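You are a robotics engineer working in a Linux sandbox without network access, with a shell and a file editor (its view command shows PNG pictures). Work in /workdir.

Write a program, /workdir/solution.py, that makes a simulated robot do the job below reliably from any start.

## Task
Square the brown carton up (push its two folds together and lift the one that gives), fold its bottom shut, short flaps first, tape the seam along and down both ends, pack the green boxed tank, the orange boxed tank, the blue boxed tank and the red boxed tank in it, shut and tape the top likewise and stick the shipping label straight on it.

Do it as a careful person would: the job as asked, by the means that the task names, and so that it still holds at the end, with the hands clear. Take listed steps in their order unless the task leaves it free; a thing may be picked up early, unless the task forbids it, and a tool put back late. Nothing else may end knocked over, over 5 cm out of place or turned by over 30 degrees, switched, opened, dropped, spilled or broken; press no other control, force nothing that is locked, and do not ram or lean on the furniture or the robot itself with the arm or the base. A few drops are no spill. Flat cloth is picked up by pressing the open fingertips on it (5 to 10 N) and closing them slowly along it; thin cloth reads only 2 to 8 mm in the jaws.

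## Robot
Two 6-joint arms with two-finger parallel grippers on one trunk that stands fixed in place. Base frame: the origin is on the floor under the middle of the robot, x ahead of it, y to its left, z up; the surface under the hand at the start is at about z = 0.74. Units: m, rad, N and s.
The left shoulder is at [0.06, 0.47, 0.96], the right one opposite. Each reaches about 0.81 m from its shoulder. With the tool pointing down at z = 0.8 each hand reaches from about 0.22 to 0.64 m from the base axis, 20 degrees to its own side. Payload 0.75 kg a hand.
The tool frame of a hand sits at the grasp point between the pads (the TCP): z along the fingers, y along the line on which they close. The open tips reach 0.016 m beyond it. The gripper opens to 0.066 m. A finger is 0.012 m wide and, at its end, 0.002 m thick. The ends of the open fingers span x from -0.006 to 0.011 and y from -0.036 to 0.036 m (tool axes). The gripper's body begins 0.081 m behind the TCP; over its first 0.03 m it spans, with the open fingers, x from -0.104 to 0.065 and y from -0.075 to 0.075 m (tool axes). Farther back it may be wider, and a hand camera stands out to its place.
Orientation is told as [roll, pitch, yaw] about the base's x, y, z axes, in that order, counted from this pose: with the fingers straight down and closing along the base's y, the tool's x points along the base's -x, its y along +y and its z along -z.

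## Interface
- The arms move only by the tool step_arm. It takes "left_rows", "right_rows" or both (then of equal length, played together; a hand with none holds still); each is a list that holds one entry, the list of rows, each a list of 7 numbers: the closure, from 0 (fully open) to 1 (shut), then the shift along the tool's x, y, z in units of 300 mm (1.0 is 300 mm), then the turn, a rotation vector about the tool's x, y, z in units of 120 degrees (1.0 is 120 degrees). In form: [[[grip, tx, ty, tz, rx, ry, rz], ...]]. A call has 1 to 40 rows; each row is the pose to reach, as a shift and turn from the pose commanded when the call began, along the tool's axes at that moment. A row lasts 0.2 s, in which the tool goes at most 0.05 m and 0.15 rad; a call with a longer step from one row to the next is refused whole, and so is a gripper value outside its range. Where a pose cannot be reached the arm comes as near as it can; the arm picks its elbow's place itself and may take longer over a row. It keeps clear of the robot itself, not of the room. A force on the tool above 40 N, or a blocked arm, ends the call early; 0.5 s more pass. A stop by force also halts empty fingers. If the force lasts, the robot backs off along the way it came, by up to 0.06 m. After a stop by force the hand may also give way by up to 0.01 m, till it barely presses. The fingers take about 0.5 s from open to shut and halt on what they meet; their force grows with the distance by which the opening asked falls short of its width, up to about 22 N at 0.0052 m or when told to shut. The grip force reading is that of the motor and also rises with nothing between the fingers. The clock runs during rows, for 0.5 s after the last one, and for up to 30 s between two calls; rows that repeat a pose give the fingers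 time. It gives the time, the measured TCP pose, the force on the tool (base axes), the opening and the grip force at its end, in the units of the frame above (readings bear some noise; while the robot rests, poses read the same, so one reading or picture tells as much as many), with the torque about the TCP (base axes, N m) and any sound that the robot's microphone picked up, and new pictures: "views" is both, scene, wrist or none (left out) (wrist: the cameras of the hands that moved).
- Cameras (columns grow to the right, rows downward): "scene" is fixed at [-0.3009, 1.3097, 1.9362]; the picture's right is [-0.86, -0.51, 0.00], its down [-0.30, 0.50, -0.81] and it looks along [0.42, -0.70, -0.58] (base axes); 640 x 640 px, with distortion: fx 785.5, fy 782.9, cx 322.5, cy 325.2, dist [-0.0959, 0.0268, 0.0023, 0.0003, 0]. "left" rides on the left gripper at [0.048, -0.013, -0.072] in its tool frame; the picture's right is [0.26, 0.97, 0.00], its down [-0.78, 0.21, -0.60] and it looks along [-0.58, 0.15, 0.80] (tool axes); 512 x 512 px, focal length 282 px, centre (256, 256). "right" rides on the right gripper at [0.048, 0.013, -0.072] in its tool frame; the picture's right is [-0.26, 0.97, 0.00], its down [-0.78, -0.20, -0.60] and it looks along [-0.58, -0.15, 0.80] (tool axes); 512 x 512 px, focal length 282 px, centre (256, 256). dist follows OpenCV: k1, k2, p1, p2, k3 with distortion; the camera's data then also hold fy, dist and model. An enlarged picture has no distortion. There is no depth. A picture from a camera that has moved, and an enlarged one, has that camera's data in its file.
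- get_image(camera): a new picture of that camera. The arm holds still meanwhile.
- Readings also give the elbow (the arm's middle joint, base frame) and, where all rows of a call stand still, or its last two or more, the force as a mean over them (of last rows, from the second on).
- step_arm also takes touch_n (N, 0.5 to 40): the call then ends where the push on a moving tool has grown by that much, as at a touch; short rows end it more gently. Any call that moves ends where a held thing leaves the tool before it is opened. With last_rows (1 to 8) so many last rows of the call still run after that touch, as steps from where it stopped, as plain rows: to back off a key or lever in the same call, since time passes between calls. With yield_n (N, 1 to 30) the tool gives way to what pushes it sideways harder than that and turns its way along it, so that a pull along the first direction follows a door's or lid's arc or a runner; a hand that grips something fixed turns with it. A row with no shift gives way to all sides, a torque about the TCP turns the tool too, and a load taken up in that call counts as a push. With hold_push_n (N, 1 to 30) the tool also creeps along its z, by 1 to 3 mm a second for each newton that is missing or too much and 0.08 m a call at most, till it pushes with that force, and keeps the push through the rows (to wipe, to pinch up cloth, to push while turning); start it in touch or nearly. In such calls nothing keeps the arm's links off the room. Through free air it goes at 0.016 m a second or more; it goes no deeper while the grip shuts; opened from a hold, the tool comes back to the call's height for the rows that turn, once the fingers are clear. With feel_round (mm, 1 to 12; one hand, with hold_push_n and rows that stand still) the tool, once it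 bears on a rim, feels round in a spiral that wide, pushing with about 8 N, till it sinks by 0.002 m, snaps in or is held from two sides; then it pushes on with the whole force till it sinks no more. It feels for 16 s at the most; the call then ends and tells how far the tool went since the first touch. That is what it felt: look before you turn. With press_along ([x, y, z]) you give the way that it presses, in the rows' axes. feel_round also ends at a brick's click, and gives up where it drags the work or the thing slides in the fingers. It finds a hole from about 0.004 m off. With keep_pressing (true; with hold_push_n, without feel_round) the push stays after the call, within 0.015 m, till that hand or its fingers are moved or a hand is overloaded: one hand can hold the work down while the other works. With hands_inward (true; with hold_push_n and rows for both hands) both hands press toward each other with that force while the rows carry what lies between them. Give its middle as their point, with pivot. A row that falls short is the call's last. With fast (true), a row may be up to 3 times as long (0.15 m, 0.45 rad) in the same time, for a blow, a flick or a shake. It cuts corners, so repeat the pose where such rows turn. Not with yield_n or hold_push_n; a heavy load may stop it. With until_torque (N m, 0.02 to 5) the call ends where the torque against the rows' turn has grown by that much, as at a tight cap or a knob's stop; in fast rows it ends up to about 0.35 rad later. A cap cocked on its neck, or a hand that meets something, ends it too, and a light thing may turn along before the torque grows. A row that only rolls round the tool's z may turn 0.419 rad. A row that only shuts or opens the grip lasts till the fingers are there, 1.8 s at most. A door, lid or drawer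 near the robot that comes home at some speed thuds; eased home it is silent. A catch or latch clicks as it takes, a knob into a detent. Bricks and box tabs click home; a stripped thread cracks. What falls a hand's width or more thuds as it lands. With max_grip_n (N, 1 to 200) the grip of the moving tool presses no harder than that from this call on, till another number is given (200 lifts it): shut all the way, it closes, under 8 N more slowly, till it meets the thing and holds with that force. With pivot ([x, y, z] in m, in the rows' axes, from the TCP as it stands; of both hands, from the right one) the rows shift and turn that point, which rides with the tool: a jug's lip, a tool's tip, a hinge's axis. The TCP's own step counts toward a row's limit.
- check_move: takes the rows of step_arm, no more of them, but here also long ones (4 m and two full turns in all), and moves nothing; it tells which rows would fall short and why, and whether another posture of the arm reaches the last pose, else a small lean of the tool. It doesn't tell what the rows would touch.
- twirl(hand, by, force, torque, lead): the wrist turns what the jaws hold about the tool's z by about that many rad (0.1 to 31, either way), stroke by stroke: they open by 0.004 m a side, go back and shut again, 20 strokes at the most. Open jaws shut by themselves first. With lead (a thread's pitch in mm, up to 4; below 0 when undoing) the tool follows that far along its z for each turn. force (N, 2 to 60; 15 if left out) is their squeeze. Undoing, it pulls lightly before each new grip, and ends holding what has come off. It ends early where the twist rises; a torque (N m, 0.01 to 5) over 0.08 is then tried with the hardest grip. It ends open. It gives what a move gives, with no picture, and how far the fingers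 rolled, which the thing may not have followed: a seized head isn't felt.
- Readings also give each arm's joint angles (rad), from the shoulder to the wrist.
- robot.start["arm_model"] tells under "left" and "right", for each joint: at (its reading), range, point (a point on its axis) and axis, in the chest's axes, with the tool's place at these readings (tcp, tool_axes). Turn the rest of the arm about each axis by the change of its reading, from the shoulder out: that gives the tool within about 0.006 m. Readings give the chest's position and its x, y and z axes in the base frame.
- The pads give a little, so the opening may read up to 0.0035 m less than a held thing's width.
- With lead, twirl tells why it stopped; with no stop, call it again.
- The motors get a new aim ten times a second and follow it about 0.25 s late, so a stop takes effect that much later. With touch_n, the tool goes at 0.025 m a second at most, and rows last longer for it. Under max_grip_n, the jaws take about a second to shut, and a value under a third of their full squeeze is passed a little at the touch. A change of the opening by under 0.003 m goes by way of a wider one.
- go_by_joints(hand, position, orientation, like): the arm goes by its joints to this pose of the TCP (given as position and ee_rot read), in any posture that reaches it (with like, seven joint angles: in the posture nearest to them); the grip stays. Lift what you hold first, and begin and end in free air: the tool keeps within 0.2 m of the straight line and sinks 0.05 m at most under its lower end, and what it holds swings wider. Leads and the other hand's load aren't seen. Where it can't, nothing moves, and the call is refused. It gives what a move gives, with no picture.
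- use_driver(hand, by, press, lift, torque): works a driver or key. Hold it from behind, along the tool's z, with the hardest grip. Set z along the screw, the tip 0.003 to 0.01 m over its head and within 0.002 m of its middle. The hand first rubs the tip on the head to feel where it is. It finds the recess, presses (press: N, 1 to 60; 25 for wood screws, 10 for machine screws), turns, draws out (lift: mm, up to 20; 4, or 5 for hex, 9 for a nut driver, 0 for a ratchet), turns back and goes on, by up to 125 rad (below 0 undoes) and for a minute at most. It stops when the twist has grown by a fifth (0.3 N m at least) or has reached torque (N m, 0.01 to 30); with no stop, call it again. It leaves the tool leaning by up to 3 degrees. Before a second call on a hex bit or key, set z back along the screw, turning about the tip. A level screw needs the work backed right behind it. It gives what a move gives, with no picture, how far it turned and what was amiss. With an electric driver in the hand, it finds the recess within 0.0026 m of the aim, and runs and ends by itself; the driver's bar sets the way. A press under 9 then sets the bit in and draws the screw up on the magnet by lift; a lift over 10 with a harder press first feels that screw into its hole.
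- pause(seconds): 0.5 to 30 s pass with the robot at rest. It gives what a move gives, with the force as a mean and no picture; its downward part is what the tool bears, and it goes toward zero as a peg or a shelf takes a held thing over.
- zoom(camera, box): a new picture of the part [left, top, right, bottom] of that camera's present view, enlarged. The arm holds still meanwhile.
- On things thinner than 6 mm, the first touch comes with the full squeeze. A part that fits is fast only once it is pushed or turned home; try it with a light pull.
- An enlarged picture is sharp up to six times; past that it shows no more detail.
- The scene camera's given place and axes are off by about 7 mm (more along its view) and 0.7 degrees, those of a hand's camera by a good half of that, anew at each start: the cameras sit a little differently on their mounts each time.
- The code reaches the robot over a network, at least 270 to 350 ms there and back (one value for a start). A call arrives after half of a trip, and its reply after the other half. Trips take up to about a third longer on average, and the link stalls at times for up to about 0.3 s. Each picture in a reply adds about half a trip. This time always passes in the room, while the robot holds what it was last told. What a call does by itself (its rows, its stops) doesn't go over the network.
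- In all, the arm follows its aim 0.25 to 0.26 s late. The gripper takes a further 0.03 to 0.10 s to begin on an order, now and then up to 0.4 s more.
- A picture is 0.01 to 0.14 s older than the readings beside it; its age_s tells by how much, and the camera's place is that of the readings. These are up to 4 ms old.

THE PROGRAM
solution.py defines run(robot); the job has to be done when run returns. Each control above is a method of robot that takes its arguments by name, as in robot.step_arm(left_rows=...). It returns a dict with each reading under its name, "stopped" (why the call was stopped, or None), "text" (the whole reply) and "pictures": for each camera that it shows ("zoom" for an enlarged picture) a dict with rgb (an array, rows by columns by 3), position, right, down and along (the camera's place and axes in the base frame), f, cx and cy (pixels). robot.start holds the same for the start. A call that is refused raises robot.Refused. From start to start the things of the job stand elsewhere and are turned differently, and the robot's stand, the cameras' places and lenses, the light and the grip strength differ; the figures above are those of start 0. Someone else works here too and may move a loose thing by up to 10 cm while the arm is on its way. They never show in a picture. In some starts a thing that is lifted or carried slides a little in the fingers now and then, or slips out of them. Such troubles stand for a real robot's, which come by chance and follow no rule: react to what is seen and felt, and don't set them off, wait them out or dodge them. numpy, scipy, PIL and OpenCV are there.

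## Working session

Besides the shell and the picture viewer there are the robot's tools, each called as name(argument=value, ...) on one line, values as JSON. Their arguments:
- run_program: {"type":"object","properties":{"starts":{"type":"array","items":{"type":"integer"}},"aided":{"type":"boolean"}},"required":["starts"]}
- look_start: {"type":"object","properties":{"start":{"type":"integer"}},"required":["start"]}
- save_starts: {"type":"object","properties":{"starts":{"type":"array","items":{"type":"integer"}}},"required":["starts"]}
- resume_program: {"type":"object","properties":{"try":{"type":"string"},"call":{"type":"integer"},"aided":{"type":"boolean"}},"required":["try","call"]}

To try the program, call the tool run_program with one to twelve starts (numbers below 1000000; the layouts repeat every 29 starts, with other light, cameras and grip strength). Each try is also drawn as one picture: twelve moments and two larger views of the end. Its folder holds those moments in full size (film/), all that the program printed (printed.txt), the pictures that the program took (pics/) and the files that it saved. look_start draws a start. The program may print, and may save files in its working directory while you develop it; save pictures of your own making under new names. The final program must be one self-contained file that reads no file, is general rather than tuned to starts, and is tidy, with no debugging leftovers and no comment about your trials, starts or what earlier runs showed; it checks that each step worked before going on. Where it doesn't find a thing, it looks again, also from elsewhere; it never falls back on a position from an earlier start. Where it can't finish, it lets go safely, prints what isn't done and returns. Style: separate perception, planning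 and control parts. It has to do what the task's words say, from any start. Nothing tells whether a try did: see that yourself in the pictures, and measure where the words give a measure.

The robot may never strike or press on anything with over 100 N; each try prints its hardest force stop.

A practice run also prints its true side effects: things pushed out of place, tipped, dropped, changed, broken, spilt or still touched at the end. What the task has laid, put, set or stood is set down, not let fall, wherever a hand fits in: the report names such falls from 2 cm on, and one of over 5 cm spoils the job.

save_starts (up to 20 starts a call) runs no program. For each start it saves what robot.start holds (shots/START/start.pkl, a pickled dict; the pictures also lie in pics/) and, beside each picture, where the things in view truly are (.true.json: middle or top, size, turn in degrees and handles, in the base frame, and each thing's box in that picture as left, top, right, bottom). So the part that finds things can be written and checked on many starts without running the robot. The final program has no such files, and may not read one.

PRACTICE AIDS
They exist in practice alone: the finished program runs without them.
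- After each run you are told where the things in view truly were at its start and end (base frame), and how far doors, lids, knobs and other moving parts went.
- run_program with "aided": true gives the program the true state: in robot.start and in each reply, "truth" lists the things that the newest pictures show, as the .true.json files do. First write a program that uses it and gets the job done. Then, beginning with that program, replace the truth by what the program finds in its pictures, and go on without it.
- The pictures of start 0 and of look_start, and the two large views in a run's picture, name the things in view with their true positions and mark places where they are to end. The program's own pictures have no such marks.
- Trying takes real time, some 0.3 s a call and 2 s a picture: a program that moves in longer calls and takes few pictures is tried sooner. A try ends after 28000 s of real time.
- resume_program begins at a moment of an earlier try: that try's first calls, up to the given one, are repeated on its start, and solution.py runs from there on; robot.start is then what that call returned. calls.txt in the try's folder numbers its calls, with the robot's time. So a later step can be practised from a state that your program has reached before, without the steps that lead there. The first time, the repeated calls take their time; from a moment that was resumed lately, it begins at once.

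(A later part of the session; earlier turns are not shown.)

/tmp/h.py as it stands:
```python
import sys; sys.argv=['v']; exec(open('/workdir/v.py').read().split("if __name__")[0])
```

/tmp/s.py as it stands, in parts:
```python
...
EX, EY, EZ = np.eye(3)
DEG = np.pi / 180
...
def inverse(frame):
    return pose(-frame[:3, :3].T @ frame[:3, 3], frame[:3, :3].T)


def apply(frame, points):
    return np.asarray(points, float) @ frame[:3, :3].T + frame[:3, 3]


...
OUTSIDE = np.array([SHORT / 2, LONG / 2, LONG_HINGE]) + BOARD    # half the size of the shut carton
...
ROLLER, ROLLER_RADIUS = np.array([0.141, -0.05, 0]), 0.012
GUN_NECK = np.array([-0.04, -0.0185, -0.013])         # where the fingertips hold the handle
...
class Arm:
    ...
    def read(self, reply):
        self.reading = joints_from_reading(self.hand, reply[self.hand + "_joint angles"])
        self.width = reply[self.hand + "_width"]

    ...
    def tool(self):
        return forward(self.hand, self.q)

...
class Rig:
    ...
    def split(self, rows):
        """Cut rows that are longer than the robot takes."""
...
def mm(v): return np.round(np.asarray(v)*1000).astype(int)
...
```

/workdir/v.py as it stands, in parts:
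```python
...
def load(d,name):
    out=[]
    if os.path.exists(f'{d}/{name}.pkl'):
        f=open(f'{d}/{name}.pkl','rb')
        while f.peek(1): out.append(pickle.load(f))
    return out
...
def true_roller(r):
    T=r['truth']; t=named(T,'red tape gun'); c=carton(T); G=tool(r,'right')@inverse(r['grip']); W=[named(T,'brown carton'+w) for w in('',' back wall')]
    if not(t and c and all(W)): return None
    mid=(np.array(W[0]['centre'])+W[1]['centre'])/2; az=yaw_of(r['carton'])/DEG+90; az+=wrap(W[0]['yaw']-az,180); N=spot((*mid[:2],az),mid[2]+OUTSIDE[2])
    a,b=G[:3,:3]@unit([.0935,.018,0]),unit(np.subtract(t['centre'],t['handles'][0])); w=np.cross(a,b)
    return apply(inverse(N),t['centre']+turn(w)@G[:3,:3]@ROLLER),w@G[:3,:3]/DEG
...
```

View /tmp/m.png

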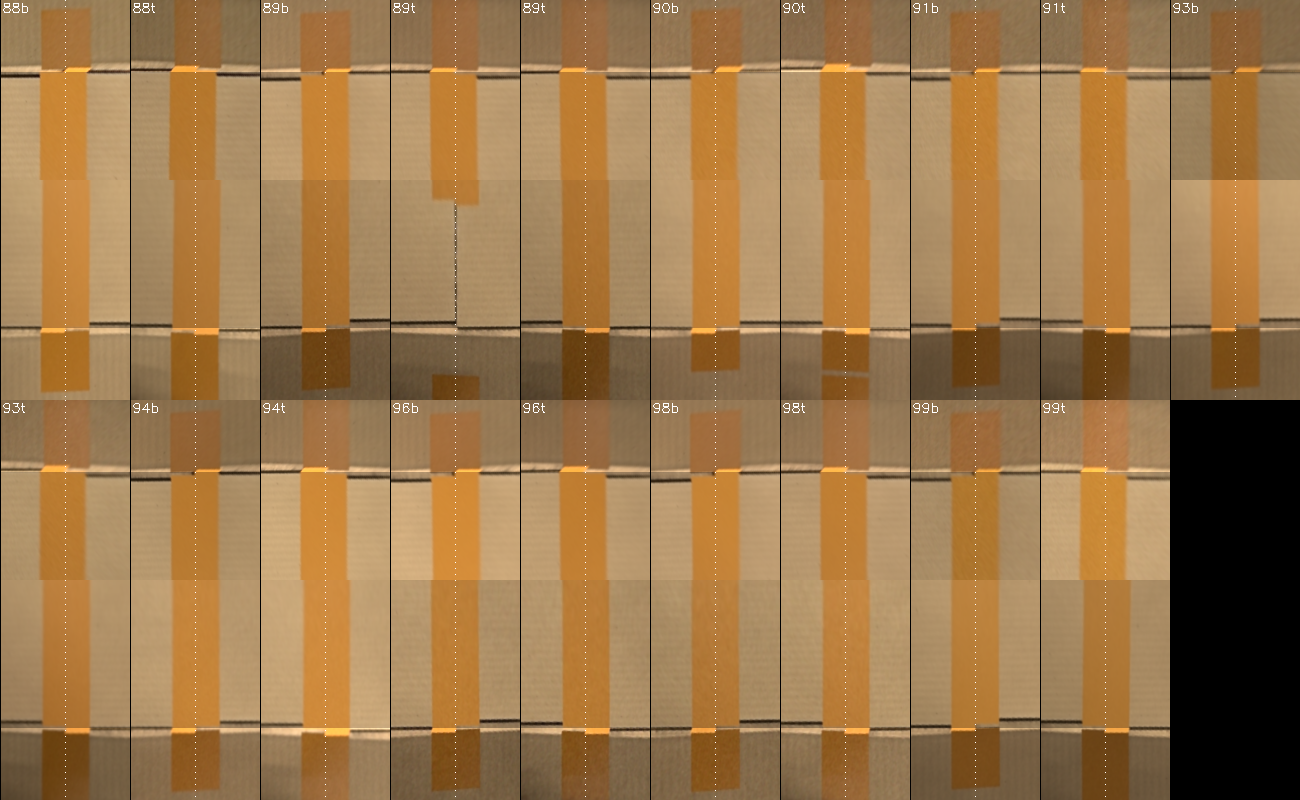

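```bash
cd /workdir; ./v.py calls 068:89 '425-505' cgwf | cut -c1-170; sed -n 357,462p src/7_job.py; sed -n 276,300p src/6_control.py
```

```text
# 89
425 382 C401,-73,792 az136 th87.6 t0 G-38,-267,-30 w21.8  
426 69 C401,-73,792 az136 th87.6 t0 G-37,-266,-28 w21.8  
428 401 C401,-73,792 az136 th87.6 t0 G0,-174,66 w21.8 T-2,-176,74 d0  
429 404 C401,-73,792 az136 th87.6 t0 G0,-174,65 w21.8 T-2,-176,74 d0  
431 428 C401,-73,792 az136 th87.6 t0 G0,-174,65 w21.8 T-2,-172,75 d-1  
432 429 C400,-73,792 az136 th87.6 t0 G3,-166,-58 w21.8 T2,-170,-50 d-0  
433 430 C400,-73,792 az136 th87.6 t0 G4,-167,-57 w21.8 T2,-171,-48 d-1  
434 431 C399,-70,792 az135 th87.6 t0 G5,-167,-57 w21.8 T2,-175,-49 d-0  
435 432 C398,-70,792 az135 th87.6 t0 G1,-132,-55 w21.8 T0,-140,-49 d0  rip
437 432 C399,-70,792 az135 th87.6 t0 G5,-132,-28 w21.8 T5,-140,-23 d1  rip
438 432 C399,-70,792 az135 th87.6 t0 G6,-132,-11 w21.8 T5,-141,-7 d1  rip
439 432 C399,-70,792 az135 th87.6 t0 G6,-124,5 w21.8 T6,-133,9 d1  rip
440 433 C399,-70,792 az135 th87.6 t0 G5,-115,9 w21.8 T3,-115,18 d-0  
443 434 C399,-70,792 az135 th87.6 t0 G7,-94,3 w21.8 T2,-90,12 d-1  rip
444 434 C399,-70,792 az135 th87.6 t0 G8,-59,3 w21.8 T3,-57,12 d-0  rip
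446 434 C399,-70,792 az135 th87.6 t0 G3,-26,3 w21.8 T-4,-24,12 d-1  rip
447 434 C399,-70,792 az135 th87.6 t0 G13,-29,3 w21.8 T1,-27,11 d-0  rip
448 434 C399,-70,792 az135 th87.6 t0 G10,-31,2 w21.8 T-2,-29,11 d-1  
449 435 C398,-72,792 az136 th87.6 t0 G10,-29,2 w21.8 T0,-28,11 d-0  
450 438 C398,-72,792 az136 th87.6 t0 G11,-30,2 w21.8 T0,-28,11 d-0  
451 439 C398,-72,792 az136 th87.6 t0 G11,-30,2 w21.8 T0,-27,11 d-0  
456 441 C399,-73,792 az136 th87.6 t0 G6,-23,1 w21.8 T-12,-19,12 d-0  rip
462 441 C399,-73,792 az136 th87.6 t0 G1,46,-15 w21.8 T-67,55,13 d0  snap
477 441 C400,-74,792 az136 th87.7 t0 G2,121,-36 w21.8 T-82,149,-4 d1  
478 443 C400,-74,792 az136 th87.7 t0 G4,136,-13 w21.8 T-79,174,0 d1  
492 444 C402,-76,792 az136 th87.7 t0 G5,101,-21 w21.8 T-81,136,-4 d3  
493 445 C402,-76,792 az136 th87.7 t0 G3,145,-63 w21.8 T-81,158,-26 d1  
494 446 C402,-76,792 az136 th87.7 t0 G10,222,-56 w21.8 T-41,239,-38 d-0  
495 447 C403,-76,792 az136 th87.7 t0 G11,224,-55 w21.8 T-40,239,-38 d-0  
496 387 C402,-76,792 az136 th87.7 t0 G11,224,-56 w21.8 T-40,240,-38 d-0  
497 388 C402,-76,792 az136 th87.7 t0 G-40,-270,-25 w21.8 T-84,-300,-5 d-0  
498 389 C402,-76,792 az136 th87.7 t0 G53,-451,-74 w21.8 T43,-443,-54 d-1  
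499 391 C402,-76,792 az136 th87.7 t0 G59,-346,-5 w21.8 T130,-328,-57 d-19  
500 392 C402,-76,792 az136 th87.7 t0 G59,-346,-5 w44.9 T128,-325,-71 d-19  
501 393 C402,-76,792 az136 th87.7 t0 G62,-346,48 w44.9 T128,-325,-72 d-19  
502 395 C402,-76,792 az136 th87.7 t0 G61,-347,49 w65.5 T128,-325,-72 d-19  
503 97 C403,-76,792 az136 th87.7 t0 G62,-347,50 w65.5 T128,-325,-72 d-19  
505 98 C403,-76,792 az136 th87.7 t0 G-212,-206,52 w65.5 T-168,-294,-55 d11  


def take_gun(bench):
    """Grip the tape gun by its handle and raise it."""
    rig, expected = bench.rig, bench.places["gun"]
    rig.set_jaws(right=0.055)
    for _ in range(4):
        lying = bench.find("gun", gun_parts, ["right"], 62, 0.24, swing=1.2).frame
        bench.note("gun", lying)
        bench.gun_dip, way = plan_gun_grasp(lying, bench.blocks("gun")[1:])
        bench.travel({"right": way[0]}, rest=1)
        seen = locate(gun_parts, lying, [rig.picture("right")])
        if not seen.good or apart(seen.frame, lying)[0] < 0.012:
            break
        bench.note("gun", seen.frame)
    if bench.gun_home is None:
        bench.gun_home = blend(expected, lying, 0.5)
    rig.move({"right": way[1]}, speed=0.06)
    rig.settle("right")
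    rig.set_jaws(right=0)
    if abs(rig["right"].width - 0.022) > 0.004:
        rig.set_jaws(right=0.055)
        raise Trouble("the jaws have missed the tape gun's handle")
    rig["right"].carry("gun", gun_grip(bench.gun_dip))
    del bench.obstacles["gun"]
    rig.move({"right": way[2:]}, speed=0.1, spin=0.5)


def put_gun_back(bench):
    rig, way = bench.rig, plan_gun_grasp(bench.gun_home, bench.blocks()[1:], [bench.gun_dip])[1][::-1]
    bench.park("left")
    bench.travel({"right": way[0]})
    rig.move({"right": way[:-1]}, speed=0.08, spin=0.5)
    rig["right"].carry(None)
    rig.move({"right": way[-2]})
    rig.set_jaws(right=0.045)
    rig.move({"right": way[-1]})
    bench.note("gun", bench.gun_home)
    rig.set_jaws(right=FULL_OPENING)


def seen_grip(bench, top, grip):
    """The gun sags in the jaws as it is raised: show it to the left camera, and return the grip as it is."""
    rig = bench.rig
    bench.travel({"right": gun_on(top, -0.17, 0.07, 110) @ grip})
    neck = rig["right"].tool @ inverse(grip) @ pose(GUN_NECK)
    for aside in (0, 15, -15):
        pictures = bench.look(["left"], apply(top, (0, -0.17, 0.08)), 25, 0.26, azimuth=yaw_of(top) / DEG - 90 + aside)
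        seen = fit(held_gun_parts, neck, np.zeros(0), [0.006, 0.0005, 0.002, 0.01, 0.03, 0.004], pictures, (20, 14, 9, 5, 3, 2))
        if seen.support > 0.45 and seen.count > 30:
            return pose(GUN_NECK) @ inverse(seen.frame) @ rig["right"].tool
    raise Trouble("the tape gun isn't to be seen in the hand")


def run_tape(bench, carton):
    """Roll tape up the far end, along the seam and down the near end, and cut it."""
    top = top_of(carton)
    rig, planned, (across, ahead, _) = bench.rig, bench.rig["right"].grip, top[:3, :3].T
    grip = seen_grip(bench, top, planned)
    end, height = OUTSIDE[1] + ROLLER_RADIUS - 0.004, ROLLER_RADIUS - 0.002

    def tools(steps):
        return [within_reach("right", shifted(gun_on(top, *step), 0.003 * across) @ grip, apply(inverse(grip), ROLLER), np.sign(step[0]))
                for step in steps]

    def lead(*steps):
        rig.move({"right": tools(steps)}, speed=0.05, push=NO_PUSH)

    def roll(way, force, steps, run_out=()):
        rig.stroke("right", tools(steps), axes(way, x=across), force, tools(run_out))

    bench.travel({"left": holding_down(top, -0.003, 0.075, 0.07)})
    lead((-0.185, 0.02, 130), (-0.17, -0.055, 143))
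    rig.move({"left": holding_down(top, -0.003, 0.075, 0.025)}, speed=0.05)
    rig.move({"left": holding_down(top, -0.002, 0.075, 0)}, speed=0.03, opening={"left": 0.04}, push={"left": -14 * EZ})
    roll(ahead, 4.3, [(-end, z, 143) for z in (-0.055, -0.04, -0.023, -0.006)], [(-end, 0.002, 143)])
    lead((-end - 0.004, 0.015, 135), (-0.128, 0.022, 115), (-0.11, 0.018, 85))
    roll(-EZ, 6, [(y, height, 79) for y in (-0.109, -0.085, -0.055, -0.025)])
    rig.move({"left": holding_down(top, 0, 0.075, 0.04)}, speed=0.05, push=NO_PUSH, opening={"left": FULL_OPENING})
    bench.flaps[:4] = 90
    bench.note_standing_carton(carton)
    bench.travel({"left": holding_down(top, 0.062, 0.025, 0.025, 50, -160)})
    rig.move({"left": holding_down(top, 0.062, 0.025, 0, 50, -160)}, speed=0.03, push={"left": -12 * EZ})
    grip = blend(grip, planned, 0.3)
    roll(-EZ, 6, [(y, height, handle) for y, handle in ((-0.02, 79), (0.01, 78), (0.04, 77), (0.068, 73), (0.092, 66))],
         [(0.108, height, 58), (0.118, height, 50)])
    lead((0.132, 0.016, 40), (end + 0.009, 0.01, 28), (end + 0.01, -0.012, 20))
    roll(-ahead, 4.3, [(end, z, np.interp(top[2, 3] + z, (0.79, 0.83), (27, 20))) for z in (-0.012, -0.025, -0.04, -0.053)])
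    lead((end + 0.004, -0.055, 45), (end + 0.006, -0.055, 60), (end + 0.014, -0.055, 80))
    lead((0.2, -0.055, 60), (0.24, -0.055, 60))
    rig.move({"left": holding_down(top, 0.08, 0.03, 0.03, 50, -160)}, speed=0.1, push=NO_PUSH)


def tape_seam(bench):
    """Tape the upper seam, and once more if the tape shows a gap."""
    for _ in range(4):
        bring_carton(bench, bench.work_spot)
        with recovering(bench):
            take_gun(bench)
            run_tape(bench, bench.check_carton())
            put_gun_back(bench)
            if bench.seam_is_taped():
                return
    raise Trouble("the tape doesn't cover the seam")


    def stroke(self, hand, tools, directions, force, run_out=()):
        """Lead the working point over a surface, pressing along the z axis of `directions`, and on over its edge.

        A stretch at whose end it pressed too little or had strayed is gone over again.
        A tool that levers the jaws open presses as hard as it can, and strays if it levers them far.
        """
        arm, offset, width = self[hand], np.zeros(3), self[hand].width

        def go(path):
            self.move({hand: [shifted(tool, directions @ offset) for tool in path]}, speed=0.04, push={hand: force * directions[:, 2]})

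        for stretch in zip(tools[:1] + tools, tools):
            for attempt in range(5):
                go(stretch if attempt else stretch[1:])
                felt, give = arm.pressing(directions)
                miss = (apply(stretch[1], arm.point) - apply(arm.tool, arm.point)) @ directions
                levered = (arm.width - width) / JAW_GIVE
                deeper = min((force - felt) * (give + PAD_GIVE), 0.008 * (1 - levered) if levered > 0.6 else np.inf)
                offset = np.clip(offset + 0.6 * np.r_[miss[:2], deeper], -STRAY, STRAY)
                bears, strayed = felt > 0.4 * force + 1.6 or levered > 0.6, np.abs(miss[:2]).max() > 0.008 or levered > 1.8
                if bears and (attempt > 1 or not strayed):
                    break
        if run_out:
            go(run_out)
```

```bash
cd /workdir; cat > /tmp/g2.py <<'E'
import sys; runs=sys.argv[1:]
exec(open('/tmp/h.py').read())
import subprocess,re
for run in runs:
  for d in sorted(glob.glob(f'runs/{run}*')):
    n=d.split('start')[1]
    R=[r for r in load(d,'rec') if 'right_width' in r and r['who'].startswith(('run_tape','roll','lead','go'))]
    gf=np.median([r['right_grasp_force'] for r in R if abs(r['right_width']-.022)<.003]) if R else 0
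    out=subprocess.run(['./v.py','calls',f'{run}:{n}','run_tape|roll|lead','g'],capture_output=True,text=True).stdout
    seqs=[];last=999
    for l in out.splitlines():
        m=re.match(r'(\d+) (\d+) G(-?\d+),(-?\d+),(-?\d+).*T(-?\d+),(-?\d+),(-?\d+)',l)
        if not m: continue
        c,line,gx,gy,gz,tx,ty,tz=map(int,m.groups())
        if line<last-5: seqs.append([])
        last=line
        if -5<gz<8 or abs(tx-gx)>20: seqs[-1].append(tx-gx)
    print(run,n,f'{gf:.0f}N',' | '.join(' '.join(map(str,s[::2][:12])) for s in seqs))
E
python3 /tmp/g2.py 068 064 063 062; sed -n 217,262p src/5_plans.py
```

```text
068 88 31N 
068 89 33N 0 -5 -12 -10 -11 -68 -83 -84 -51 | 4 2 2 2 -4 -5 -3
068 90 21N 11 | 8 1 2 4 5 1 -2 1
068 91 25N 2 0 0 3 2 0 -2 0
068 93 33N 2 -2 0 5 3 -1 0 | 15 13 14 11 12
068 94 24N 15 12 12 15 12 11 14
068 96 29N -1 -1 -1 1 1 2 | 16 13 17 17 18 18 22 22 25
068 98 33N 1 -6 -3 -1 -3 -3 | 4 5 3 2 2 2 2 3
068 99 28N -1 -1 -6 -3 -1 -2 -1 | 6 8 5 4 5 5 4 3
064 63 24N 10 10 9 15 12 12 14 | -1
064 66 33N 11 11 11 12 6 8 11 | 5 4 7 6 8 9
064 68 21N 11 14 13 14 15 15 13 | 11 14 14 15 10 10 10
064 71 24N 1 -4 -3 1 0 -2 -2 | -1 -1 -2 0 -4 -8 -7
064 72 24N 1 | 6 4 2 2 2 2 3
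064 73 30N 16
064 75 33N -1 -2 -1 1 0 0 3 | 2
064 76 33N 7 | -1 -4 -3 -5 -3 -5 -4
064 87 29N 9
063 44 33N -4 -2 -4 -8 -6 -5 -4 -1
063 46 25N 16 15 15 17 17 18 19 22 22 21
063 58 33N 10 7 10 10 9 13 10 21
063 62 23N 12 17 18 18 13 9 6 7
063 63 24N 
063 64 33N 21 21 21 22 22 18 19 21 20 17 15 15
063 68 21N 0 | 11 | 7 16 8 13 | 11 21 22 18 21 15 16 23
063 70 33N 0 -2 -3 0 -6 -5 -3 | 6 5 5 4 2 1 4
063 76 0N 
062 42 26N -4 -6 -1 -1 -3 -2 1 | 8 9 12 10 8 8 9
062 44 0N 
062 46 25N 
062 59 33N 
062 60 29N -1 3 1 -2 0 | 9 6 9 5 5 2
062 65 33N 5 4 4 4 0 0 | 11 11 13 10 6 9 6
062 67 27N 22 21 18 20 18 16 17 10 10 13 21
062 69 22N 13 8 13 11 8 7 5 | 2 5 | 0 8 12 25
062 74 27N 7 -1 2 6 5 6 | 5 6 6 8 5 6
def holding_down(top, x, y, z, dip=60, azimuth=-90):
    """The left fingertips on the shut carton."""
    return within_reach("left", top @ tip_at((x, y, z), pointing(azimuth, dip), 1))


def gun_grip(dip):
    return tip_at(GUN_NECK, pointing(0, dip, 180))


def gun_rotation(azimuth, handle):
    """The upright gun, set to run along an azimuth with its handle so far above that direction."""
    ahead = heading(azimuth * DEG)
    return axes(np.cross(EZ, ahead), x=-(cos(handle) * ahead + sin(handle) * EZ))


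def gun_on(top, y, z, handle):
    """The gun with its roller in the plane of the seam."""
    rotation = gun_rotation(90, handle)
    return top @ pose((0, y, z) - rotation @ ROLLER, rotation)


def gun_raising(lying, swivel, aside):
    """Poses of the gun as it is swivelled, tipped and rolled upright, its nose on the table, so that it doesn't sag in the jaws."""
    hull = np.vstack([drum(ROLLER, ROLLER_RADIUS, (-0.029, 0.027)), drum(ROLL, ROLL_RADIUS, (-0.026, 0.025)),
                      box((-0.041, -0.034, -0.029), (0, 0.021, -0.027))])
    swivelled = shifted(lying @ about(ROLLER, swivel * DEG * EZ), aside * EY)
    tipped, upright = swivelled @ about(GUN_NECK, 14 * DEG * EY), pose(rotation=gun_rotation(180, 80))
    poses = [swivelled]
    for share in np.linspace(0, 1, 11):
        rotation = blend(tipped, upright, share)[:3, :3]
        frame = pose(apply(swivelled, GUN_NECK) - rotation @ GUN_NECK + share * np.array([0.6 - lying[0, 3], 0.06, 0]) / 2, rotation)
        frame[2, 3] += TABLE + 0.001 - apply(frame, hull)[:, 2].min() + 0.2 * max(0, share - 0.65)
        poses.append(frame)
    return poses


def plan_gun_grasp(lying, blocks, dips=(59, 56, 52)):
    """The grip's dip and the hand's way down to the handle and up with the gun, such that the wrist can follow."""
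    def plan(dip, cant, skew, swivel, aside):
        grip, guns, hand = gun_grip(dip), gun_raising(lying, skew + swivel, aside), hand_spheres("right", 0.022)
        tool = lying @ about(GUN_NECK * (1, 1, 0), np.array([cant, 0, skew]) * DEG) @ grip
        way = [shifted(tool, 0.055 * EZ), tool] + [gun @ grip for gun in guns]
        spheres = np.vstack([GUN_SPHERES, np.c_[apply(grip, hand[:, :3]), hand[:, 3]]])
        gaps = gaps_to(np.array([apply(gun, spheres[:, :3]) for gun in guns]), spheres[:, 3], blocks).min(axis=0)
        return (min(comfort("right", way), 0.1) - 4 * np.maximum(0.012 - gaps, 0).sum()
                - np.abs([dip - 59, cant, skew, swivel, aside - 0.012]) @ (0.008, 0.004, 0.003, 0.0005, 0.3)), dip, way
```

```bash
cd /workdir; cat /tmp/t10.py; python3 /tmp/t10.py 068 | cut -c1-200; grep -n "'T\|\"T\| T{" v.py | cut -c1-400; grep -n "GUN\|ROLL" src/2_things.py src/6_control.py | cut -c1-170
```

```text
import sys as _s; ARG=_s.argv[1:]
exec(open('/tmp/h.py').read())
import glob
for d in sorted(glob.glob(f'runs/{ARG[0]}_*')):
    last=None; print(d[9:],end=': ')
    for r in load(d,'rec'):
        t=named(r.get('truth'),'red tape gun')
        if t and abs(t['centre'][2]-.769)<.001:
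            k=(*np.round(t['centre'][:2],3),t['yaw'])
            if last is None or np.abs(np.subtract(k,last)*[1000,1000,1]).max()>2.5: print(r['who'],mm(k[:2]),int(k[2]),end=' | '); last=k
    print()
start88: survey:108 583,-360 -3 | 
start89: survey:108 613,-293 -6 | find:69 613,-307 4 | put_gun_back:392 615,-300 -1 | put_gun_back:392 607,-302 -1 | put_gun_back:392 616,-304 -1 | 
start90: survey:108 517,-274 -3 | put_gun_back:389 523,-275 -4 | 
start91: survey:105 509,-416 2 | put_gun_back:392 513,-411 -7 | 
start93: survey:105 509,-316 2 | take_gun:376 510,-318 -3 | 
start94: survey:108 459,-316 2 | push_folds:199 460,-319 1 | push_folds:200 460,-328 1 | put_gun_back:389 464,-319 -3 | put_gun_back:389 460,-325 1 | 
start96: survey:108 459,-316 2 | take_gun:376 459,-319 -1 | put_gun_back:389 469,-318 -4 | put_gun_back:392 472,-313 2 | 
start98: survey:105 459,-366 2 | push_folds:198 460,-369 1 | push_folds:199 460,-374 0 | push_folds:203 463,-381 1 | take_gun:376 463,-378 0 | put_gun_back:389 466,-369 -3 | put_gun_back:392 461,-371 
start99: survey:108 559,-316 2 | put_gun_back:391 556,-315 2 | 
53:            if 'g' in cols and r.get('grip') is not None: o+=['G'+mm(apply(inverse(C)@tool(r,'right')@inverse(r['grip']),ROLLER)-OUTSIDE*EZ),f"w{r['right_width']*1000:.1f}"]+(['T'+mm(t[0]),f'd{t[1][2]:.0f}'] if (t:=true_roller(r)) else [])
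src/2_things.py:15:GUN_HEIGHT = 0.029                                    # of its middle, as it lies
src/2_things.py:16:ROLL, ROLL_RADIUS = np.array([0.031, 0.009, 0]), 0.0535
src/2_things.py:17:ROLLER, ROLLER_RADIUS = np.array([0.141, -0.05, 0]), 0.012
src/2_things.py:18:GUN_NECK = np.array([-0.04, -0.0185, -0.013])         # where the fingertips hold the handle
src/2_things.py:21:GUN_SPHERES = np.array([[0.031, 0.009, 0, 0.06], [0.137, -0.043, 0, 0.032], [0.095, -0.025, 0, 0.035],
src/2_things.py:27:    "gun": (GUN_SPHERES, 0.33, np.array([0.02, -0.01, 0]), ROLLER), **dict.fromkeys(TANK_PAINTS, (TANK_SPHERES, 0.05, 0 * EZ, 0 * EZ))}
src/2_things.py:78:    return [("plastic", handle), ("tape", drum(ROLL, ROLL_RADIUS, (-0.024, 0.024))), ("plastic", drum(ROLL, 0.0365, (0.025,)))]
src/2_things.py:83:    band = np.vstack([drum(ROLLER, ROLLER_RADIUS, (-0.024, 0.024)), drum(ROLL - ROLL_RADIUS * EY, 0, (-0.024, 0.024))[:2]])
src/2_things.py:84:    return [(paint, corners - GUN_NECK) for paint, corners in gun_parts(form)[:2] + [("tape", band)]]
```

```bash
cd /workdir; sed -n 1,60p v.py | cut -c1-330
```

```text
#!/usr/bin/env python3
"""v.py log RUN | calls RUN [regex] [cols] | seen RUN [regex] | fits RUN regex [size] | pics RUN regex [size] | shots RUN [regex] [size]; regex also 'a-b' for call numbers"""
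import sys,os; sys.path.insert(0,'/workdir/exp')
from recs import *
os.chdir('/workdir')
def load(d,name):
    out=[]
    if os.path.exists(f'{d}/{name}.pkl'):
        f=open(f'{d}/{name}.pkl','rb')
        while f.peek(1): out.append(pickle.load(f))
    return out
def mm(v): return ','.join(str(int(round(x*1000))) for x in np.ravel(v))
def dg(v): return ','.join(str(int(round(x/DEG))) for x in np.ravel(v))
def pic(m):
    a=FakeArm(m['h']); a.reading,a.width=m['reading'],m['width']; vars(a).update(m['cal']); p=Picture(dict(m,rgb=cv2.imdecode(m['png'],1)),a,m['beside']); p.meta=m; return p
def named(T,n): return next((t for t in T or [] if t['name']==n),None)
def carton(T):
    c=named(T,'brown carton'); W=[t for t in T or [] if t['name'].endswith('wall')]
    if not c or not W: return None
    th=180-W[0]['now'] if 'back' in W[0]['name'] else W[0]['now']; ax=np.array(W[0].get('axis',EZ),float); L,R,B=[named(T,f'brown carton {w} wall') for w in('left','right','back')]
    mid=(np.array(L['centre'])+R['centre'])/2 if L and R else (np.array(B['centre'])+c['centre'])/2 if B else np.array(c['centre'])
    az=np.arctan2(*np.subtract(L['centre'],R['centre'])[1::-1])/DEG if L and R else c['yaw']
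    return mid,170+wrap(az-170,180),th,np.arccos(min(1,abs(unit(ax)[2])))/DEG
def flaps(T,e): return ','.join(f"{t['now']:.0f}" if (t:=named(T,f'brown carton {w} {e} flap')) else '_' for w in('left','right','front','back'))
def tool(r,h): return forward(h,joints_from_reading(h,r[h+'_joint angles'])+r['zero'][h])
def true_roller(r):
    T=r['truth']; t=named(T,'red tape gun'); c=carton(T); G=tool(r,'right')@inverse(r['grip']); W=[named(T,'brown carton'+w) for w in('',' back wall')]
    if not(t and c and all(W)): return None
    mid=(np.array(W[0]['centre'])+W[1]['centre'])/2; az=yaw_of(r['carton'])/DEG+90; az+=wrap(W[0]['yaw']-az,180); N=spot((*mid[:2],az),mid[2]+OUTSIDE[2])
    a,b=G[:3,:3]@unit([.0935,.018,0]),unit(np.subtract(t['centre'],t['handles'][0])); w=np.cross(a,b)
    return apply(inverse(N),t['centre']+turn(w)@G[:3,:3]@ROLLER),w@G[:3,:3]/DEG
def pick(rx,x):
    if re.fullmatch(r'[\d,-]+',rx): return any(int(p.split('-')[0])<=x['n']<=int(p.split('-')[-1]) for p in rx.split(','))
    return re.match(rx,x['who'])
if __name__=='__main__':
  cmd,run,*A=sys.argv[1:]; rx=A[0] if A else ''; ims=[]
  for d in sorted(glob.glob(f"runs/{run.replace(':','_start')}"+'*'*(':' not in run))):
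    tag=d.split('start')[-1]; label=lambda im,t:cv2.putText(np.ascontiguousarray(im),f'{tag}:{t}',(4,im.shape[0]//18),0,im.shape[0]/520,(255,255,0),2)
    if cmd=='log': print(tag,*[l.strip().replace('STEP ','S').replace(' call ','@') for l in open(d+'/log.txt')],sep=' | ')
    if cmd=='calls':
        cols=A[1] if len(A)>1 else 'ct'; R=load(d,'rec')
        for r,nx in zip(R,R[1:]): r['truth']=nx.get('truth') if nx['call']=='zoom' else r.get('truth')
        R=[r for r in R if 'left_width' in r and pick(rx,r)]; print('#',tag)
        for r,nx in zip(R,R[1:]+[{}]):
            if nx.get('who')==r['who'] and 'a' not in cols and not r['stopped'] and not r.get('heard'): continue
            T=r.get('truth'); c=carton(T); o=[r['n'],r['who'].split(':')[-1]]; C=r['carton'] if r['carton'] is not None else np.eye(4)
            if 'c' in cols and c: o+=[f'C{mm(c[0])} az{c[1]:.0f} th{c[2]:.1f} t{c[3]:.0f}']
            if 'k' in cols and c: N=inverse(spot((*c[0][:2],c[1]),c[0][2])); o+=[f"K{mm(p)}/{wrap(t['yaw']-c[1]-90,180):.0f}" for t in T if t['name']=='boxed tank' and np.linalg.norm((p:=apply(N,t['centre']))[:2])<.15]
            if 'b' in cols: o+=[flaps(T,'bottom')]
            if 'u' in cols: o+=[flaps(T,'top')]
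            for h in HANDS:
                if 't' in cols or h[0] in cols: o+=[h[0].upper()+mm(apply(inverse(C)@tool(r,h),TIP))]+[f"w{r[h+'_width']*1000:.1f}"]*('w' in cols)+['F'+mm(np.array(r[h+'_ft_force'])@C[:3,:3]/1000)]*('f' in cols)
            if 'g' in cols and r.get('grip') is not None: o+=['G'+mm(apply(inverse(C)@tool(r,'right')@inverse(r['grip']),ROLLER)-OUTSIDE*EZ),f"w{r['right_width']*1000:.1f}"]+(['T'+mm(t[0]),f'd{t[1][2]:.0f}'] if (t:=true_roller(r)) else [])
            print(*o,(r['stopped'] or '')[:50],r.get('heard') or '')
    if cmd in('seen','fits'):
        M={m['n']:m for m in load(d,'meta')}
        for s in load(d,'seen'):
            s['n']=s['ns'][-1] if s['ns'] else 0
            if not(pick(rx,s) or re.match(rx,s['name'])) or not s['ns']: continue
            T=[t for n in s['ns'] for t in M[n]['truth'] or []]; F=s['frame']; c=carton(T); t=None
```

```bash
cd /workdir; cat > /tmp/g2.py <<'E'
import sys; runs=sys.argv[1:]
exec(open('/tmp/h.py').read())
for run in runs:
  for d in sorted(glob.glob(f'runs/{run}*')):
    n=d.split('start')[1]
    R=[r for r in load(d,'rec') if 'right_width' in r and r['who'].startswith(('run_tape','roll','lead','go','seen_grip')) and r.get('grip') is not None]
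    passes=[];last=None
    for r in R:
        if r['who'].startswith('seen_grip'):
            if not (last or '').startswith('seen_grip'): passes.append({})
        last=r['who']
        t=true_roller(r)
        if t and passes: passes[-1].setdefault(r['who'],[]).append((t[1][1],t[0][0]*1000,r['right_grasp_force']))
    for p in passes:
        V=[v for k,v in p.items() if len(v)>=3]
        print(run,n,f'{V[0][0][2]:.0f}N' if V else '',' | '.join(f'{v[0][0]:.1f}>{v[-1][0]:.1f} x{v[0][1]:.0f}>{v[-1][1]:.0f} n{len(v)}'.ljust(24) for v in V))
E
python3 /tmp/g2.py 068 064 063
```

```text
068 88  
068 88  
068 89  
068 89 33N -0.9>-0.6 x-0>6 n5       | -1.3>-4.3 x-0>-2 n8      | -3.7>-32.2 x-10>-82 n26  | -32.3>-31.9 x-79>-81 n14
068 89 34N 1.2>1.6 x-5>2 n5         | 2.3>0.7 x2>2 n5          | 0.0>-3.0 x-5>-5 n8       | -2.8>-2.8 x-8>-2 n4     
068 90 21N 3.7>3.8 x-6>1 n5         | 3.7>3.1 x-3>1 n4         | 2.3>1.5 x3>3 n7          | -1.3>-1.1 x-8>-1 n4     
068 90 21N 3.7>3.2 x-5>-1 n5        | 4.3>2.1 x-4>-5 n5        | 2.3>-0.1 x-3>-6 n10      | 1.8>-1.0 x-4>-10 n4     
068 91  
068 91 25N 2.2>1.1 x-2>-1 n5        | 1.6>-0.1 x-3>0 n6        | -0.6>-2.5 x-4>-3 n9      | -2.2>-4.7 x-6>-8 n5     
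068 93 33N 1.9>2.2 x-5>1 n5         | 0.9>1.7 x-4>1 n4         | 1.0>0.1 x2>3 n7          | -0.4>-0.6 x-1>3 n4      
068 93 32N 6.0>6.0 x-6>-0 n5        | 6.3>4.9 x-1>-2 n5        | 4.5>2.5 x2>3 n8          | 3.1>2.8 x-1>5 n5        
068 94  
068 94 24N 5.7>5.4 x-6>-1 n5        | 5.1>3.8 x-6>-3 n6        | 4.0>2.6 x-1>2 n8         | 2.8>-0.6 x-4>-5 n4      
068 96 29N 0.6>0.8 x-5>1 n5         | 1.0>0.2 x-1>3 n4         | -0.5>-0.4 x2>8 n6        | -0.1>-1.0 x0>2 n4       
068 96 29N 3.1>3.4 x-4>1 n5         | 3.5>2.3 x-1>3 n5         | 2.5>1.6 x6>9 n9          | 2.5>2.6 x5>14 n4        
068 98 33N -0.5>0.4 x-3>6 n5        | 1.2>-0.8 x2>1 n5         | -1.1>-1.0 x1>-2 n7       | -0.6>-0.3 x-5>-0 n4     
068 98 33N 3.3>3.4 x-5>-3 n5        | 5.1>2.8 x-0>1 n6         | 2.1>1.4 x-3>-2 n7        | 2.0>1.8 x-7>-1 n4       
068 99 28N 0.5>0.3 x-2>2 n5         | 0.7>-1.0 x0>-3 n5        | -1.8>-1.1 x-2>4 n6       | -1.3>-1.6 x-1>2 n4      
068 99 29N 2.8>2.4 x-2>2 n5         | 3.2>2.1 x3>0 n4          | 1.8>0.3 x0>2 n8          | 1.7>1.4 x-3>3 n4        
064 63 24N -3.3>-3.2 x-2>3 n5       | -2.9>-3.6 x2>4 n4        | -3.5>-3.3 x9>11 n6       | -3.0>-3.0 x7>14 n4      
064 63 24N 1.3>1.2 x-9>-6 n5        | 1.5>0.6 x-8>-5 n6        | 0.4>-0.6 x-6>2 n8        | -0.5>-3.5 x-5>-6 n5     
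064 66 33N 3.4>3.0 x-4>2 n5         | 2.8>3.0 x-3>2 n4         | 2.1>0.9 x-0>6 n7         | 1.9>2.0 x3>8 n4         
064 66 33N 2.7>2.8 x-9>-1 n5        | 2.5>1.1 x-8>-6 n5        | 1.6>0.3 x-1>5 n8         | 1.5>0.9 x1>5 n4         
064 68 21N 5.6>4.2 x-5>-2 n5        | 5.5>4.8 x-2>2 n4         | 3.9>3.3 x3>2 n6          | 2.0>0.9 x-4>-1 n4       
064 68 21N 4.5>3.6 x-4>-2 n5        | 5.3>5.1 x1>2 n4          | 4.4>3.0 x5>4 n8          | -0.4>-0.7 x-14>-8 n12   
064 71 24N 1.4>1.6 x-7>-0 n5        | 1.6>-0.1 x-3>-4 n5       | 0.3>-0.3 x0>1 n7         | -1.1>-1.6 x-9>-4 n4     
064 71 23N 0.4>-0.9 x0>0 n5         | -1.0>-0.9 x-3>2 n4       | -1.3>-3.9 x-2>-6 n9      | -3.1>-6.7 x-11>-13 n4   
064 72 24N 1.2>0.8 x-3>2 n5         | 0.1>0.9 x0>5 n4          | -0.5>0.0 x3>5 n6         | -1.2>-1.6 x-7>0 n4      
064 72 24N 1.2>0.9 x-2>3 n5         | 1.4>-0.0 x0>1 n5         | 0.1>0.4 x1>4 n7          | 0.7>-1.5 x-4>-2 n4      
064 73  
064 73 30N 6.0>5.5 x-3>2 n5         | 5.7>4.1 x-3>-1 n6        | 4.3>3.0 x-0>-2 n8        | 3.1>3.5 x-9>1 n4        
064 75 33N 0.3>0.2 x-3>2 n5         | 1.2>-0.0 x0>2 n6         | -0.8>-0.3 x2>6 n7        | -0.1>-0.3 x-4>2 n4      
064 75 33N 0.6>0.4 x-2>3 n5         | 0.9>-0.7 x-1>-1 n5       | -0.2>-0.2 x2>6 n9        | -0.0>-0.9 x-4>2 n5      
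064 76 33N 2.9>2.9 x2>7 n5          | 2.7>2.4 x3>7 n4          | 0.7>0.9 x4>0 n6          | 0.5>0.2 x-3>2 n4        
064 76 32N 5.1>4.4 x-2>1 n5         | 4.2>0.9 x-5>-9 n6        | 0.6>0.1 x-12>-9 n7       | -0.1>-1.3 x-15>-12 n4   
064 87 29N 5.4>5.8 x-6>-0 n5        | 5.4>5.5 x-3>2 n4         | 4.7>4.2 x4>4 n6          | 3.8>1.2 x-0>-6 n4       
063 44  
063 44 34N 0.9>0.2 x-4>-1 n5        | 0.1>-1.8 x-5>-9 n7       | -1.8>-1.4 x-6>-4 n7      | -1.7>-1.2 x-8>1 n5      
063 46  
063 46 25N 0.3>-0.2 x3>7 n5         | 0.1>-0.2 x2>11 n5        | -0.8>-0.0 x8>16 n9       | 0.8>0.2 x8>15 n5        
063 58  
063 58 33N 4.3>4.4 x-6>0 n5         | 4.5>3.8 x-3>2 n6         | 3.2>2.0 x4>3 n8          | 2.8>2.4 x2>7 n4         
063 62  
063 62 23N 5.5>4.7 x-7>-4 n5        | 6.9>6.6 x1>5 n4          | 5.6>1.8 x4>-3 n9         | 1.6>-5.1 x-11>-21 n6    
063 63  
063 64  
063 64 33N 7.7>7.4 x-5>-2 n5        | 7.6>6.0 x-2>0 n5         | 5.6>3.4 x3>0 n8          | 4.8>4.3 x0>5 n5         
063 68 21N 3.9>1.3 x-7>-8 n5        | 4.7>3.7 x1>0 n4          | 3.6>2.5 x5>3 n6          | 0.2>-2.1 x-10>-11 n4    
063 68 21N 4.5>4.2 x-6>-1 n5        | 6.6>4.9 x5>5 n5          | 4.1>2.9 x3>-2 n7         | -2.1>-7.7 x-24>-31 n6   
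063 68 21N 3.3>2.9 x-10>-6 n5       | 5.4>5.0 x2>5 n4          | 3.9>1.8 x6>-0 n8         | 0.7>-10.8 x-5>-31 n15   
063 68 20N 4.1>2.7 x-5>-3 n5        | 6.3>5.2 x4>8 n4          | 4.9>3.5 x8>1 n7          | 3.2>-6.1 x1>-19 n9      
063 70 33N 0.5>0.1 x-0>6 n5         | -0.2>-0.4 x1>5 n4        | -1.1>-2.2 x-1>0 n8       | -1.7>-1.8 x-4>3 n4      
063 70 33N 2.1>2.3 x-3>4 n5         | 2.0>1.8 x0>5 n4          | 1.0>0.5 x0>0 n7          | 1.4>1.2 x1>7 n5         
```

```bash
cd /workdir; cat > /tmp/g3.py <<'E'
import sys; A=sys.argv[1:]
exec(open('/tmp/h.py').read())
d='runs/'+A[0]; a,b=map(int,A[1].split('-'))
for r in load(d,'rec'):
    if 'right_width' in r and a<=r['n']<=b and r.get('grip') is not None and (t:=true_roller(r)):
        C=r['carton']; G=inverse(C)@tool(r,'right')@inverse(r['grip'])
        lean=np.arcsin(G[0,0])/DEG
        print(r['n'],r['who'],'G',mm(apply(G,ROLLER)-OUTSIDE*EZ),'neck',mm(apply(G,GUN_NECK)[:1]),'T',mm(t[0]),'w',np.round(t[1],1),f"jaw{r['right_width']*1000:.1f}",'F',np.round(np.array(r['right_ft_force'])@C[:3,:3]),len(r['args'].get('right_rows',[[]])[0]),f"t{r['time']:.1f}",r.get('heard') or '',(r['stopped'] or '')[:40])
E
python3 /tmp/g3.py 068_start89 440-464; python3 /tmp/g3.py 068_start89 528-552
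```

```text
440 run_tape:433 G 5,-115,9 neck 15 T 3,-115,18 w [ 0.3 -1.4 -0. ] jaw21.8 F [ 7. -2. -5.] 24 t990.6  
441 run_tape:434 G 2,-113,4 neck 13 T 0,-113,12 w [ 0.2 -1.3 -0.2] jaw21.8 F [ 5. -2.  3.] 3 t992.1  
442 run_tape:434 G 7,-115,3 neck 15 T 1,-114,12 w [ 0.5 -2.4 -0.2] jaw21.8 F [-4.  0.  9.] 1 t993.3  
443 run_tape:434 G 7,-94,3 neck 15 T 2,-90,12 w [ 0.4 -1.9 -0.8] jaw21.8 F [ 2. -2.  5.] 4 t995.1 rip 
444 run_tape:434 G 8,-59,3 neck 15 T 3,-57,12 w [ 0.3 -1.7 -0.4] jaw21.8 F [ 2. -1.  5.] 5 t997.0 rip 
445 run_tape:434 G 11,-62,3 neck 16 T 4,-59,12 w [ 0.5 -2.6 -1. ] jaw21.8 F [ 3. -2. 10.] 8 t999.5  
446 run_tape:434 G 3,-26,3 neck 11 T -4,-24,12 w [ 0.5 -2.7 -0.8] jaw21.8 F [-2. -1.  3.] 5 t1001.5 rip 
447 run_tape:434 G 13,-29,3 neck 16 T 1,-27,11 w [ 0.8 -4.2 -0.5] jaw21.8 F [-3. -1. 10.] 8 t1004.0 rip 
448 run_tape:434 G 10,-31,2 neck 12 T -2,-29,11 w [ 0.8 -4.3 -0.5] jaw21.8 F [-3. -2. 13.] 8 t1006.5  
449 run_tape:435 G 10,-29,2 neck 12 T 0,-28,11 w [ 0.8 -4.3 -0.4] jaw21.8 F [-3. -2. 13.] 0 t1008.6  
450 run_tape:438 G 11,-30,2 neck 13 T 0,-28,11 w [ 0.8 -4.3 -0.4] jaw21.8 F [-4. -1. 13.] 0 t1011.7  
451 run_tape:439 G 11,-30,2 neck 13 T 0,-27,11 w [ 0.8 -4.3 -0.4] jaw21.8 F [-4. -2. 13.] 0 t1013.6  
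452 run_tape:441 G -1,-26,3 neck 12 T -10,-23,12 w [ 0.7 -3.7 -0.4] jaw21.8 F [-6. -0. -3.] 4 t1015.3  
453 run_tape:441 G 9,-28,2 neck 19 T -5,-25,12 w [ 1.1 -5.7 -0.3] jaw21.8 F [-4. -0. 10.] 2 t1016.6  
454 run_tape:441 G 10,-29,1 neck 19 T -7,-25,12 w [ 1.2 -6.5 -0. ] jaw21.8 F [ 2. -1. 10.] 1 t1017.8  
455 run_tape:441 G 14,-28,1 neck 18 T -6,-23,12 w [ 1.4 -7.3 -0. ] jaw21.8 F [ 4. -2. 15.] 2 t1019.2  
456 run_tape:441 G 6,-23,1 neck 9 T -12,-19,12 w [ 1.3 -6.7 -0.1] jaw21.8 F [ 4. -1. 10.] 1 t1020.3 rip 
457 run_tape:441 G -3,13,2 neck 5 T -21,17,13 w [ 1.3 -6.5 -0.3] jaw21.8 F [-4. -1. -0.] 5 t1022.2  
458 run_tape:441 G -1,10,1 neck 12 T -17,11,13 w [ 1.2 -6.   0.4] jaw21.8 F [-5. -2.  1.] 9 t1024.9  
459 run_tape:441 G 13,3,1 neck 20 T -13,9,12 w [ 1.8 -9.5 -0.8] jaw21.8 F [-3. -2.  8.] 9 t1027.8  
460 run_tape:441 G 11,6,-1 neck 15 T -18,12,12 w [  2.  -10.4  -0.7] jaw21.8 F [-3. -3. 13.] 9 t1030.5  
461 run_tape:441 G 9,8,-1 neck 13 T -25,13,13 w [  2.4 -12.3  -0. ] jaw21.8 F [-2. -2. 11.] 9 t1033.3  
462 run_tape:441 G 1,46,-15 neck 11 T -67,55,13 w [  4.8 -25.2   0.5] jaw21.8 F [-0.  0.  5.] 5 t1035.3 snap 
463 run_tape:441 G -4,33,-26 neck 9 T -86,45,12 w [  5.9 -30.8   1. ] jaw21.8 F [-4. -4.  1.] 9 t1038.0  
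464 run_tape:441 G -1,39,-28 neck 14 T -86,51,12 w [  6.2 -32.1   1.3] jaw21.8 F [-5. -3.  1.] 8 t1040.5  
528 run_tape:429 G -5,-167,-59 neck 15 T 0,-171,-53 w [-0.4  2.   0. ] jaw21.8 F [-5.  7. -2.] 23 t1190.7  
529 run_tape:430 G -5,-167,-59 neck 15 T 1,-171,-52 w [-0.5  2.5 -0.3] jaw21.8 F [-6.  7. -2.] 0 t1192.6  
530 run_tape:431 G -5,-167,-59 neck 15 T 1,-166,-50 w [-0.5  2.4 -0.8] jaw21.8 F [-5.  6. -2.] 0 t1194.5  
531 run_tape:432 G -8,-139,-54 neck 10 T -5,-141,-52 w [-0.2  1.2  1.6] jaw21.8 F [  6. -16.  -5.] 5 t1196.4 rip 
532 run_tape:432 G -5,-138,-47 neck 13 T 0,-142,-48 w [-0.4  2.   2.6] jaw21.8 F [ 1. -5. -8.] 2 t1197.8 snap, rip 
533 run_tape:432 G -3,-139,-28 neck 16 T 1,-141,-29 w [-0.3  1.7  2.4] jaw21.8 F [-1. -5. -9.] 3 t1199.3 rip 
534 run_tape:432 G -3,-139,-10 neck 16 T 3,-141,-10 w [-0.4  1.9  2.2] jaw21.8 F [ 1. -5. -9.] 3 t1200.8 rip 
535 run_tape:432 G -2,-134,4 neck 17 T 2,-135,6 w [-0.3  1.6  1.6] jaw21.8 F [ 1. -3. -6.] 1 t1202.0 rip 
536 run_tape:433 G -3,-116,9 neck 16 T 4,-109,14 w [-0.4  2.2  0.1] jaw21.8 F [ 7. -3. -4.] 24 t1207.7  
537 run_tape:434 G -5,-115,6 neck 14 T 2,-109,12 w [-0.4  2.3  0.1] jaw21.8 F [ 5. -1.  4.] 3 t1209.3  
538 run_tape:434 G -2,-93,6 neck 16 T 5,-87,11 w [-0.5  2.5  0. ] jaw21.8 F [ 5. -3.  6.] 4 t1211.0 rip 
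539 run_tape:434 G 1,-93,7 neck 16 T 3,-84,12 w [-0.1  0.5 -0.7] jaw21.8 F [ 4. -2.  7.] 6 t1213.1 rip 
540 run_tape:434 G 0,-60,7 neck 15 T 1,-50,12 w [-0.1  0.4 -0.8] jaw21.8 F [ 4. -2.  8.] 5 t1215.0 rip 
541 run_tape:434 G 0,-30,7 neck 13 T 2,-19,12 w [-0.1  0.7 -1.1] jaw21.8 F [-1. -1. 13.] 4 t1216.8 rip 
542 run_tape:435 G 0,-29,7 neck 13 T 3,-19,11 w [-0.   0.2 -0.9] jaw21.8 F [-1. -2. 14.] 0 t1218.9  
543 run_tape:438 G 0,-29,7 neck 13 T 2,-20,11 w [ 0.  -0.2 -0.4] jaw21.8 F [-0. -3. 13.] 0 t1222.0  
544 run_tape:439 G 0,-29,6 neck 13 T 2,-20,11 w [ 0.  -0.1 -0.4] jaw21.8 F [ 1. -2. 14.] 0 t1223.9  
545 run_tape:441 G -7,-25,6 neck 12 T -5,-15,12 w [-0.   0.  -0.2] jaw21.8 F [-5.  0. -2.] 2 t1225.3  
546 run_tape:441 G 7,-26,6 neck 20 T 1,-16,12 w [ 0.5 -2.7 -0.5] jaw21.8 F [-3. -1. 13.] 2 t1226.7  
547 run_tape:441 G 5,-1,6 neck 18 T 1,10,12 w [ 0.4 -2.2 -0.8] jaw21.8 F [-3. -3. 11.] 5 t1228.6 rip 
548 run_tape:441 G 3,6,6 neck 15 T -4,17,12 w [ 0.6 -3.1 -0.6] jaw21.8 F [-3. -3.  9.] 8 t1231.1  
549 run_tape:441 G 2,35,6 neck 14 T -3,46,12 w [ 0.5 -2.7 -0.5] jaw21.8 F [-3. -3. 11.] 5 t1233.1 rip 
550 run_tape:441 G 1,65,5 neck 13 T -4,72,12 w [ 0.6 -3.1  0.5] jaw21.8 F [-3. -4. 11.] 6 t1235.2 rip 
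551 run_tape:441 G -5,94,6 neck 11 T -8,103,12 w [ 0.6 -2.9  0.2] jaw21.8 F [-3. -4.  3.] 6 t1237.4 rip 
552 run_tape:441 G -2,117,5 neck 14 T -5,128,10 w [ 0.6 -3.   0.2] jaw21.8 F [-4. -6.  5.] 10 t1240.3  
```

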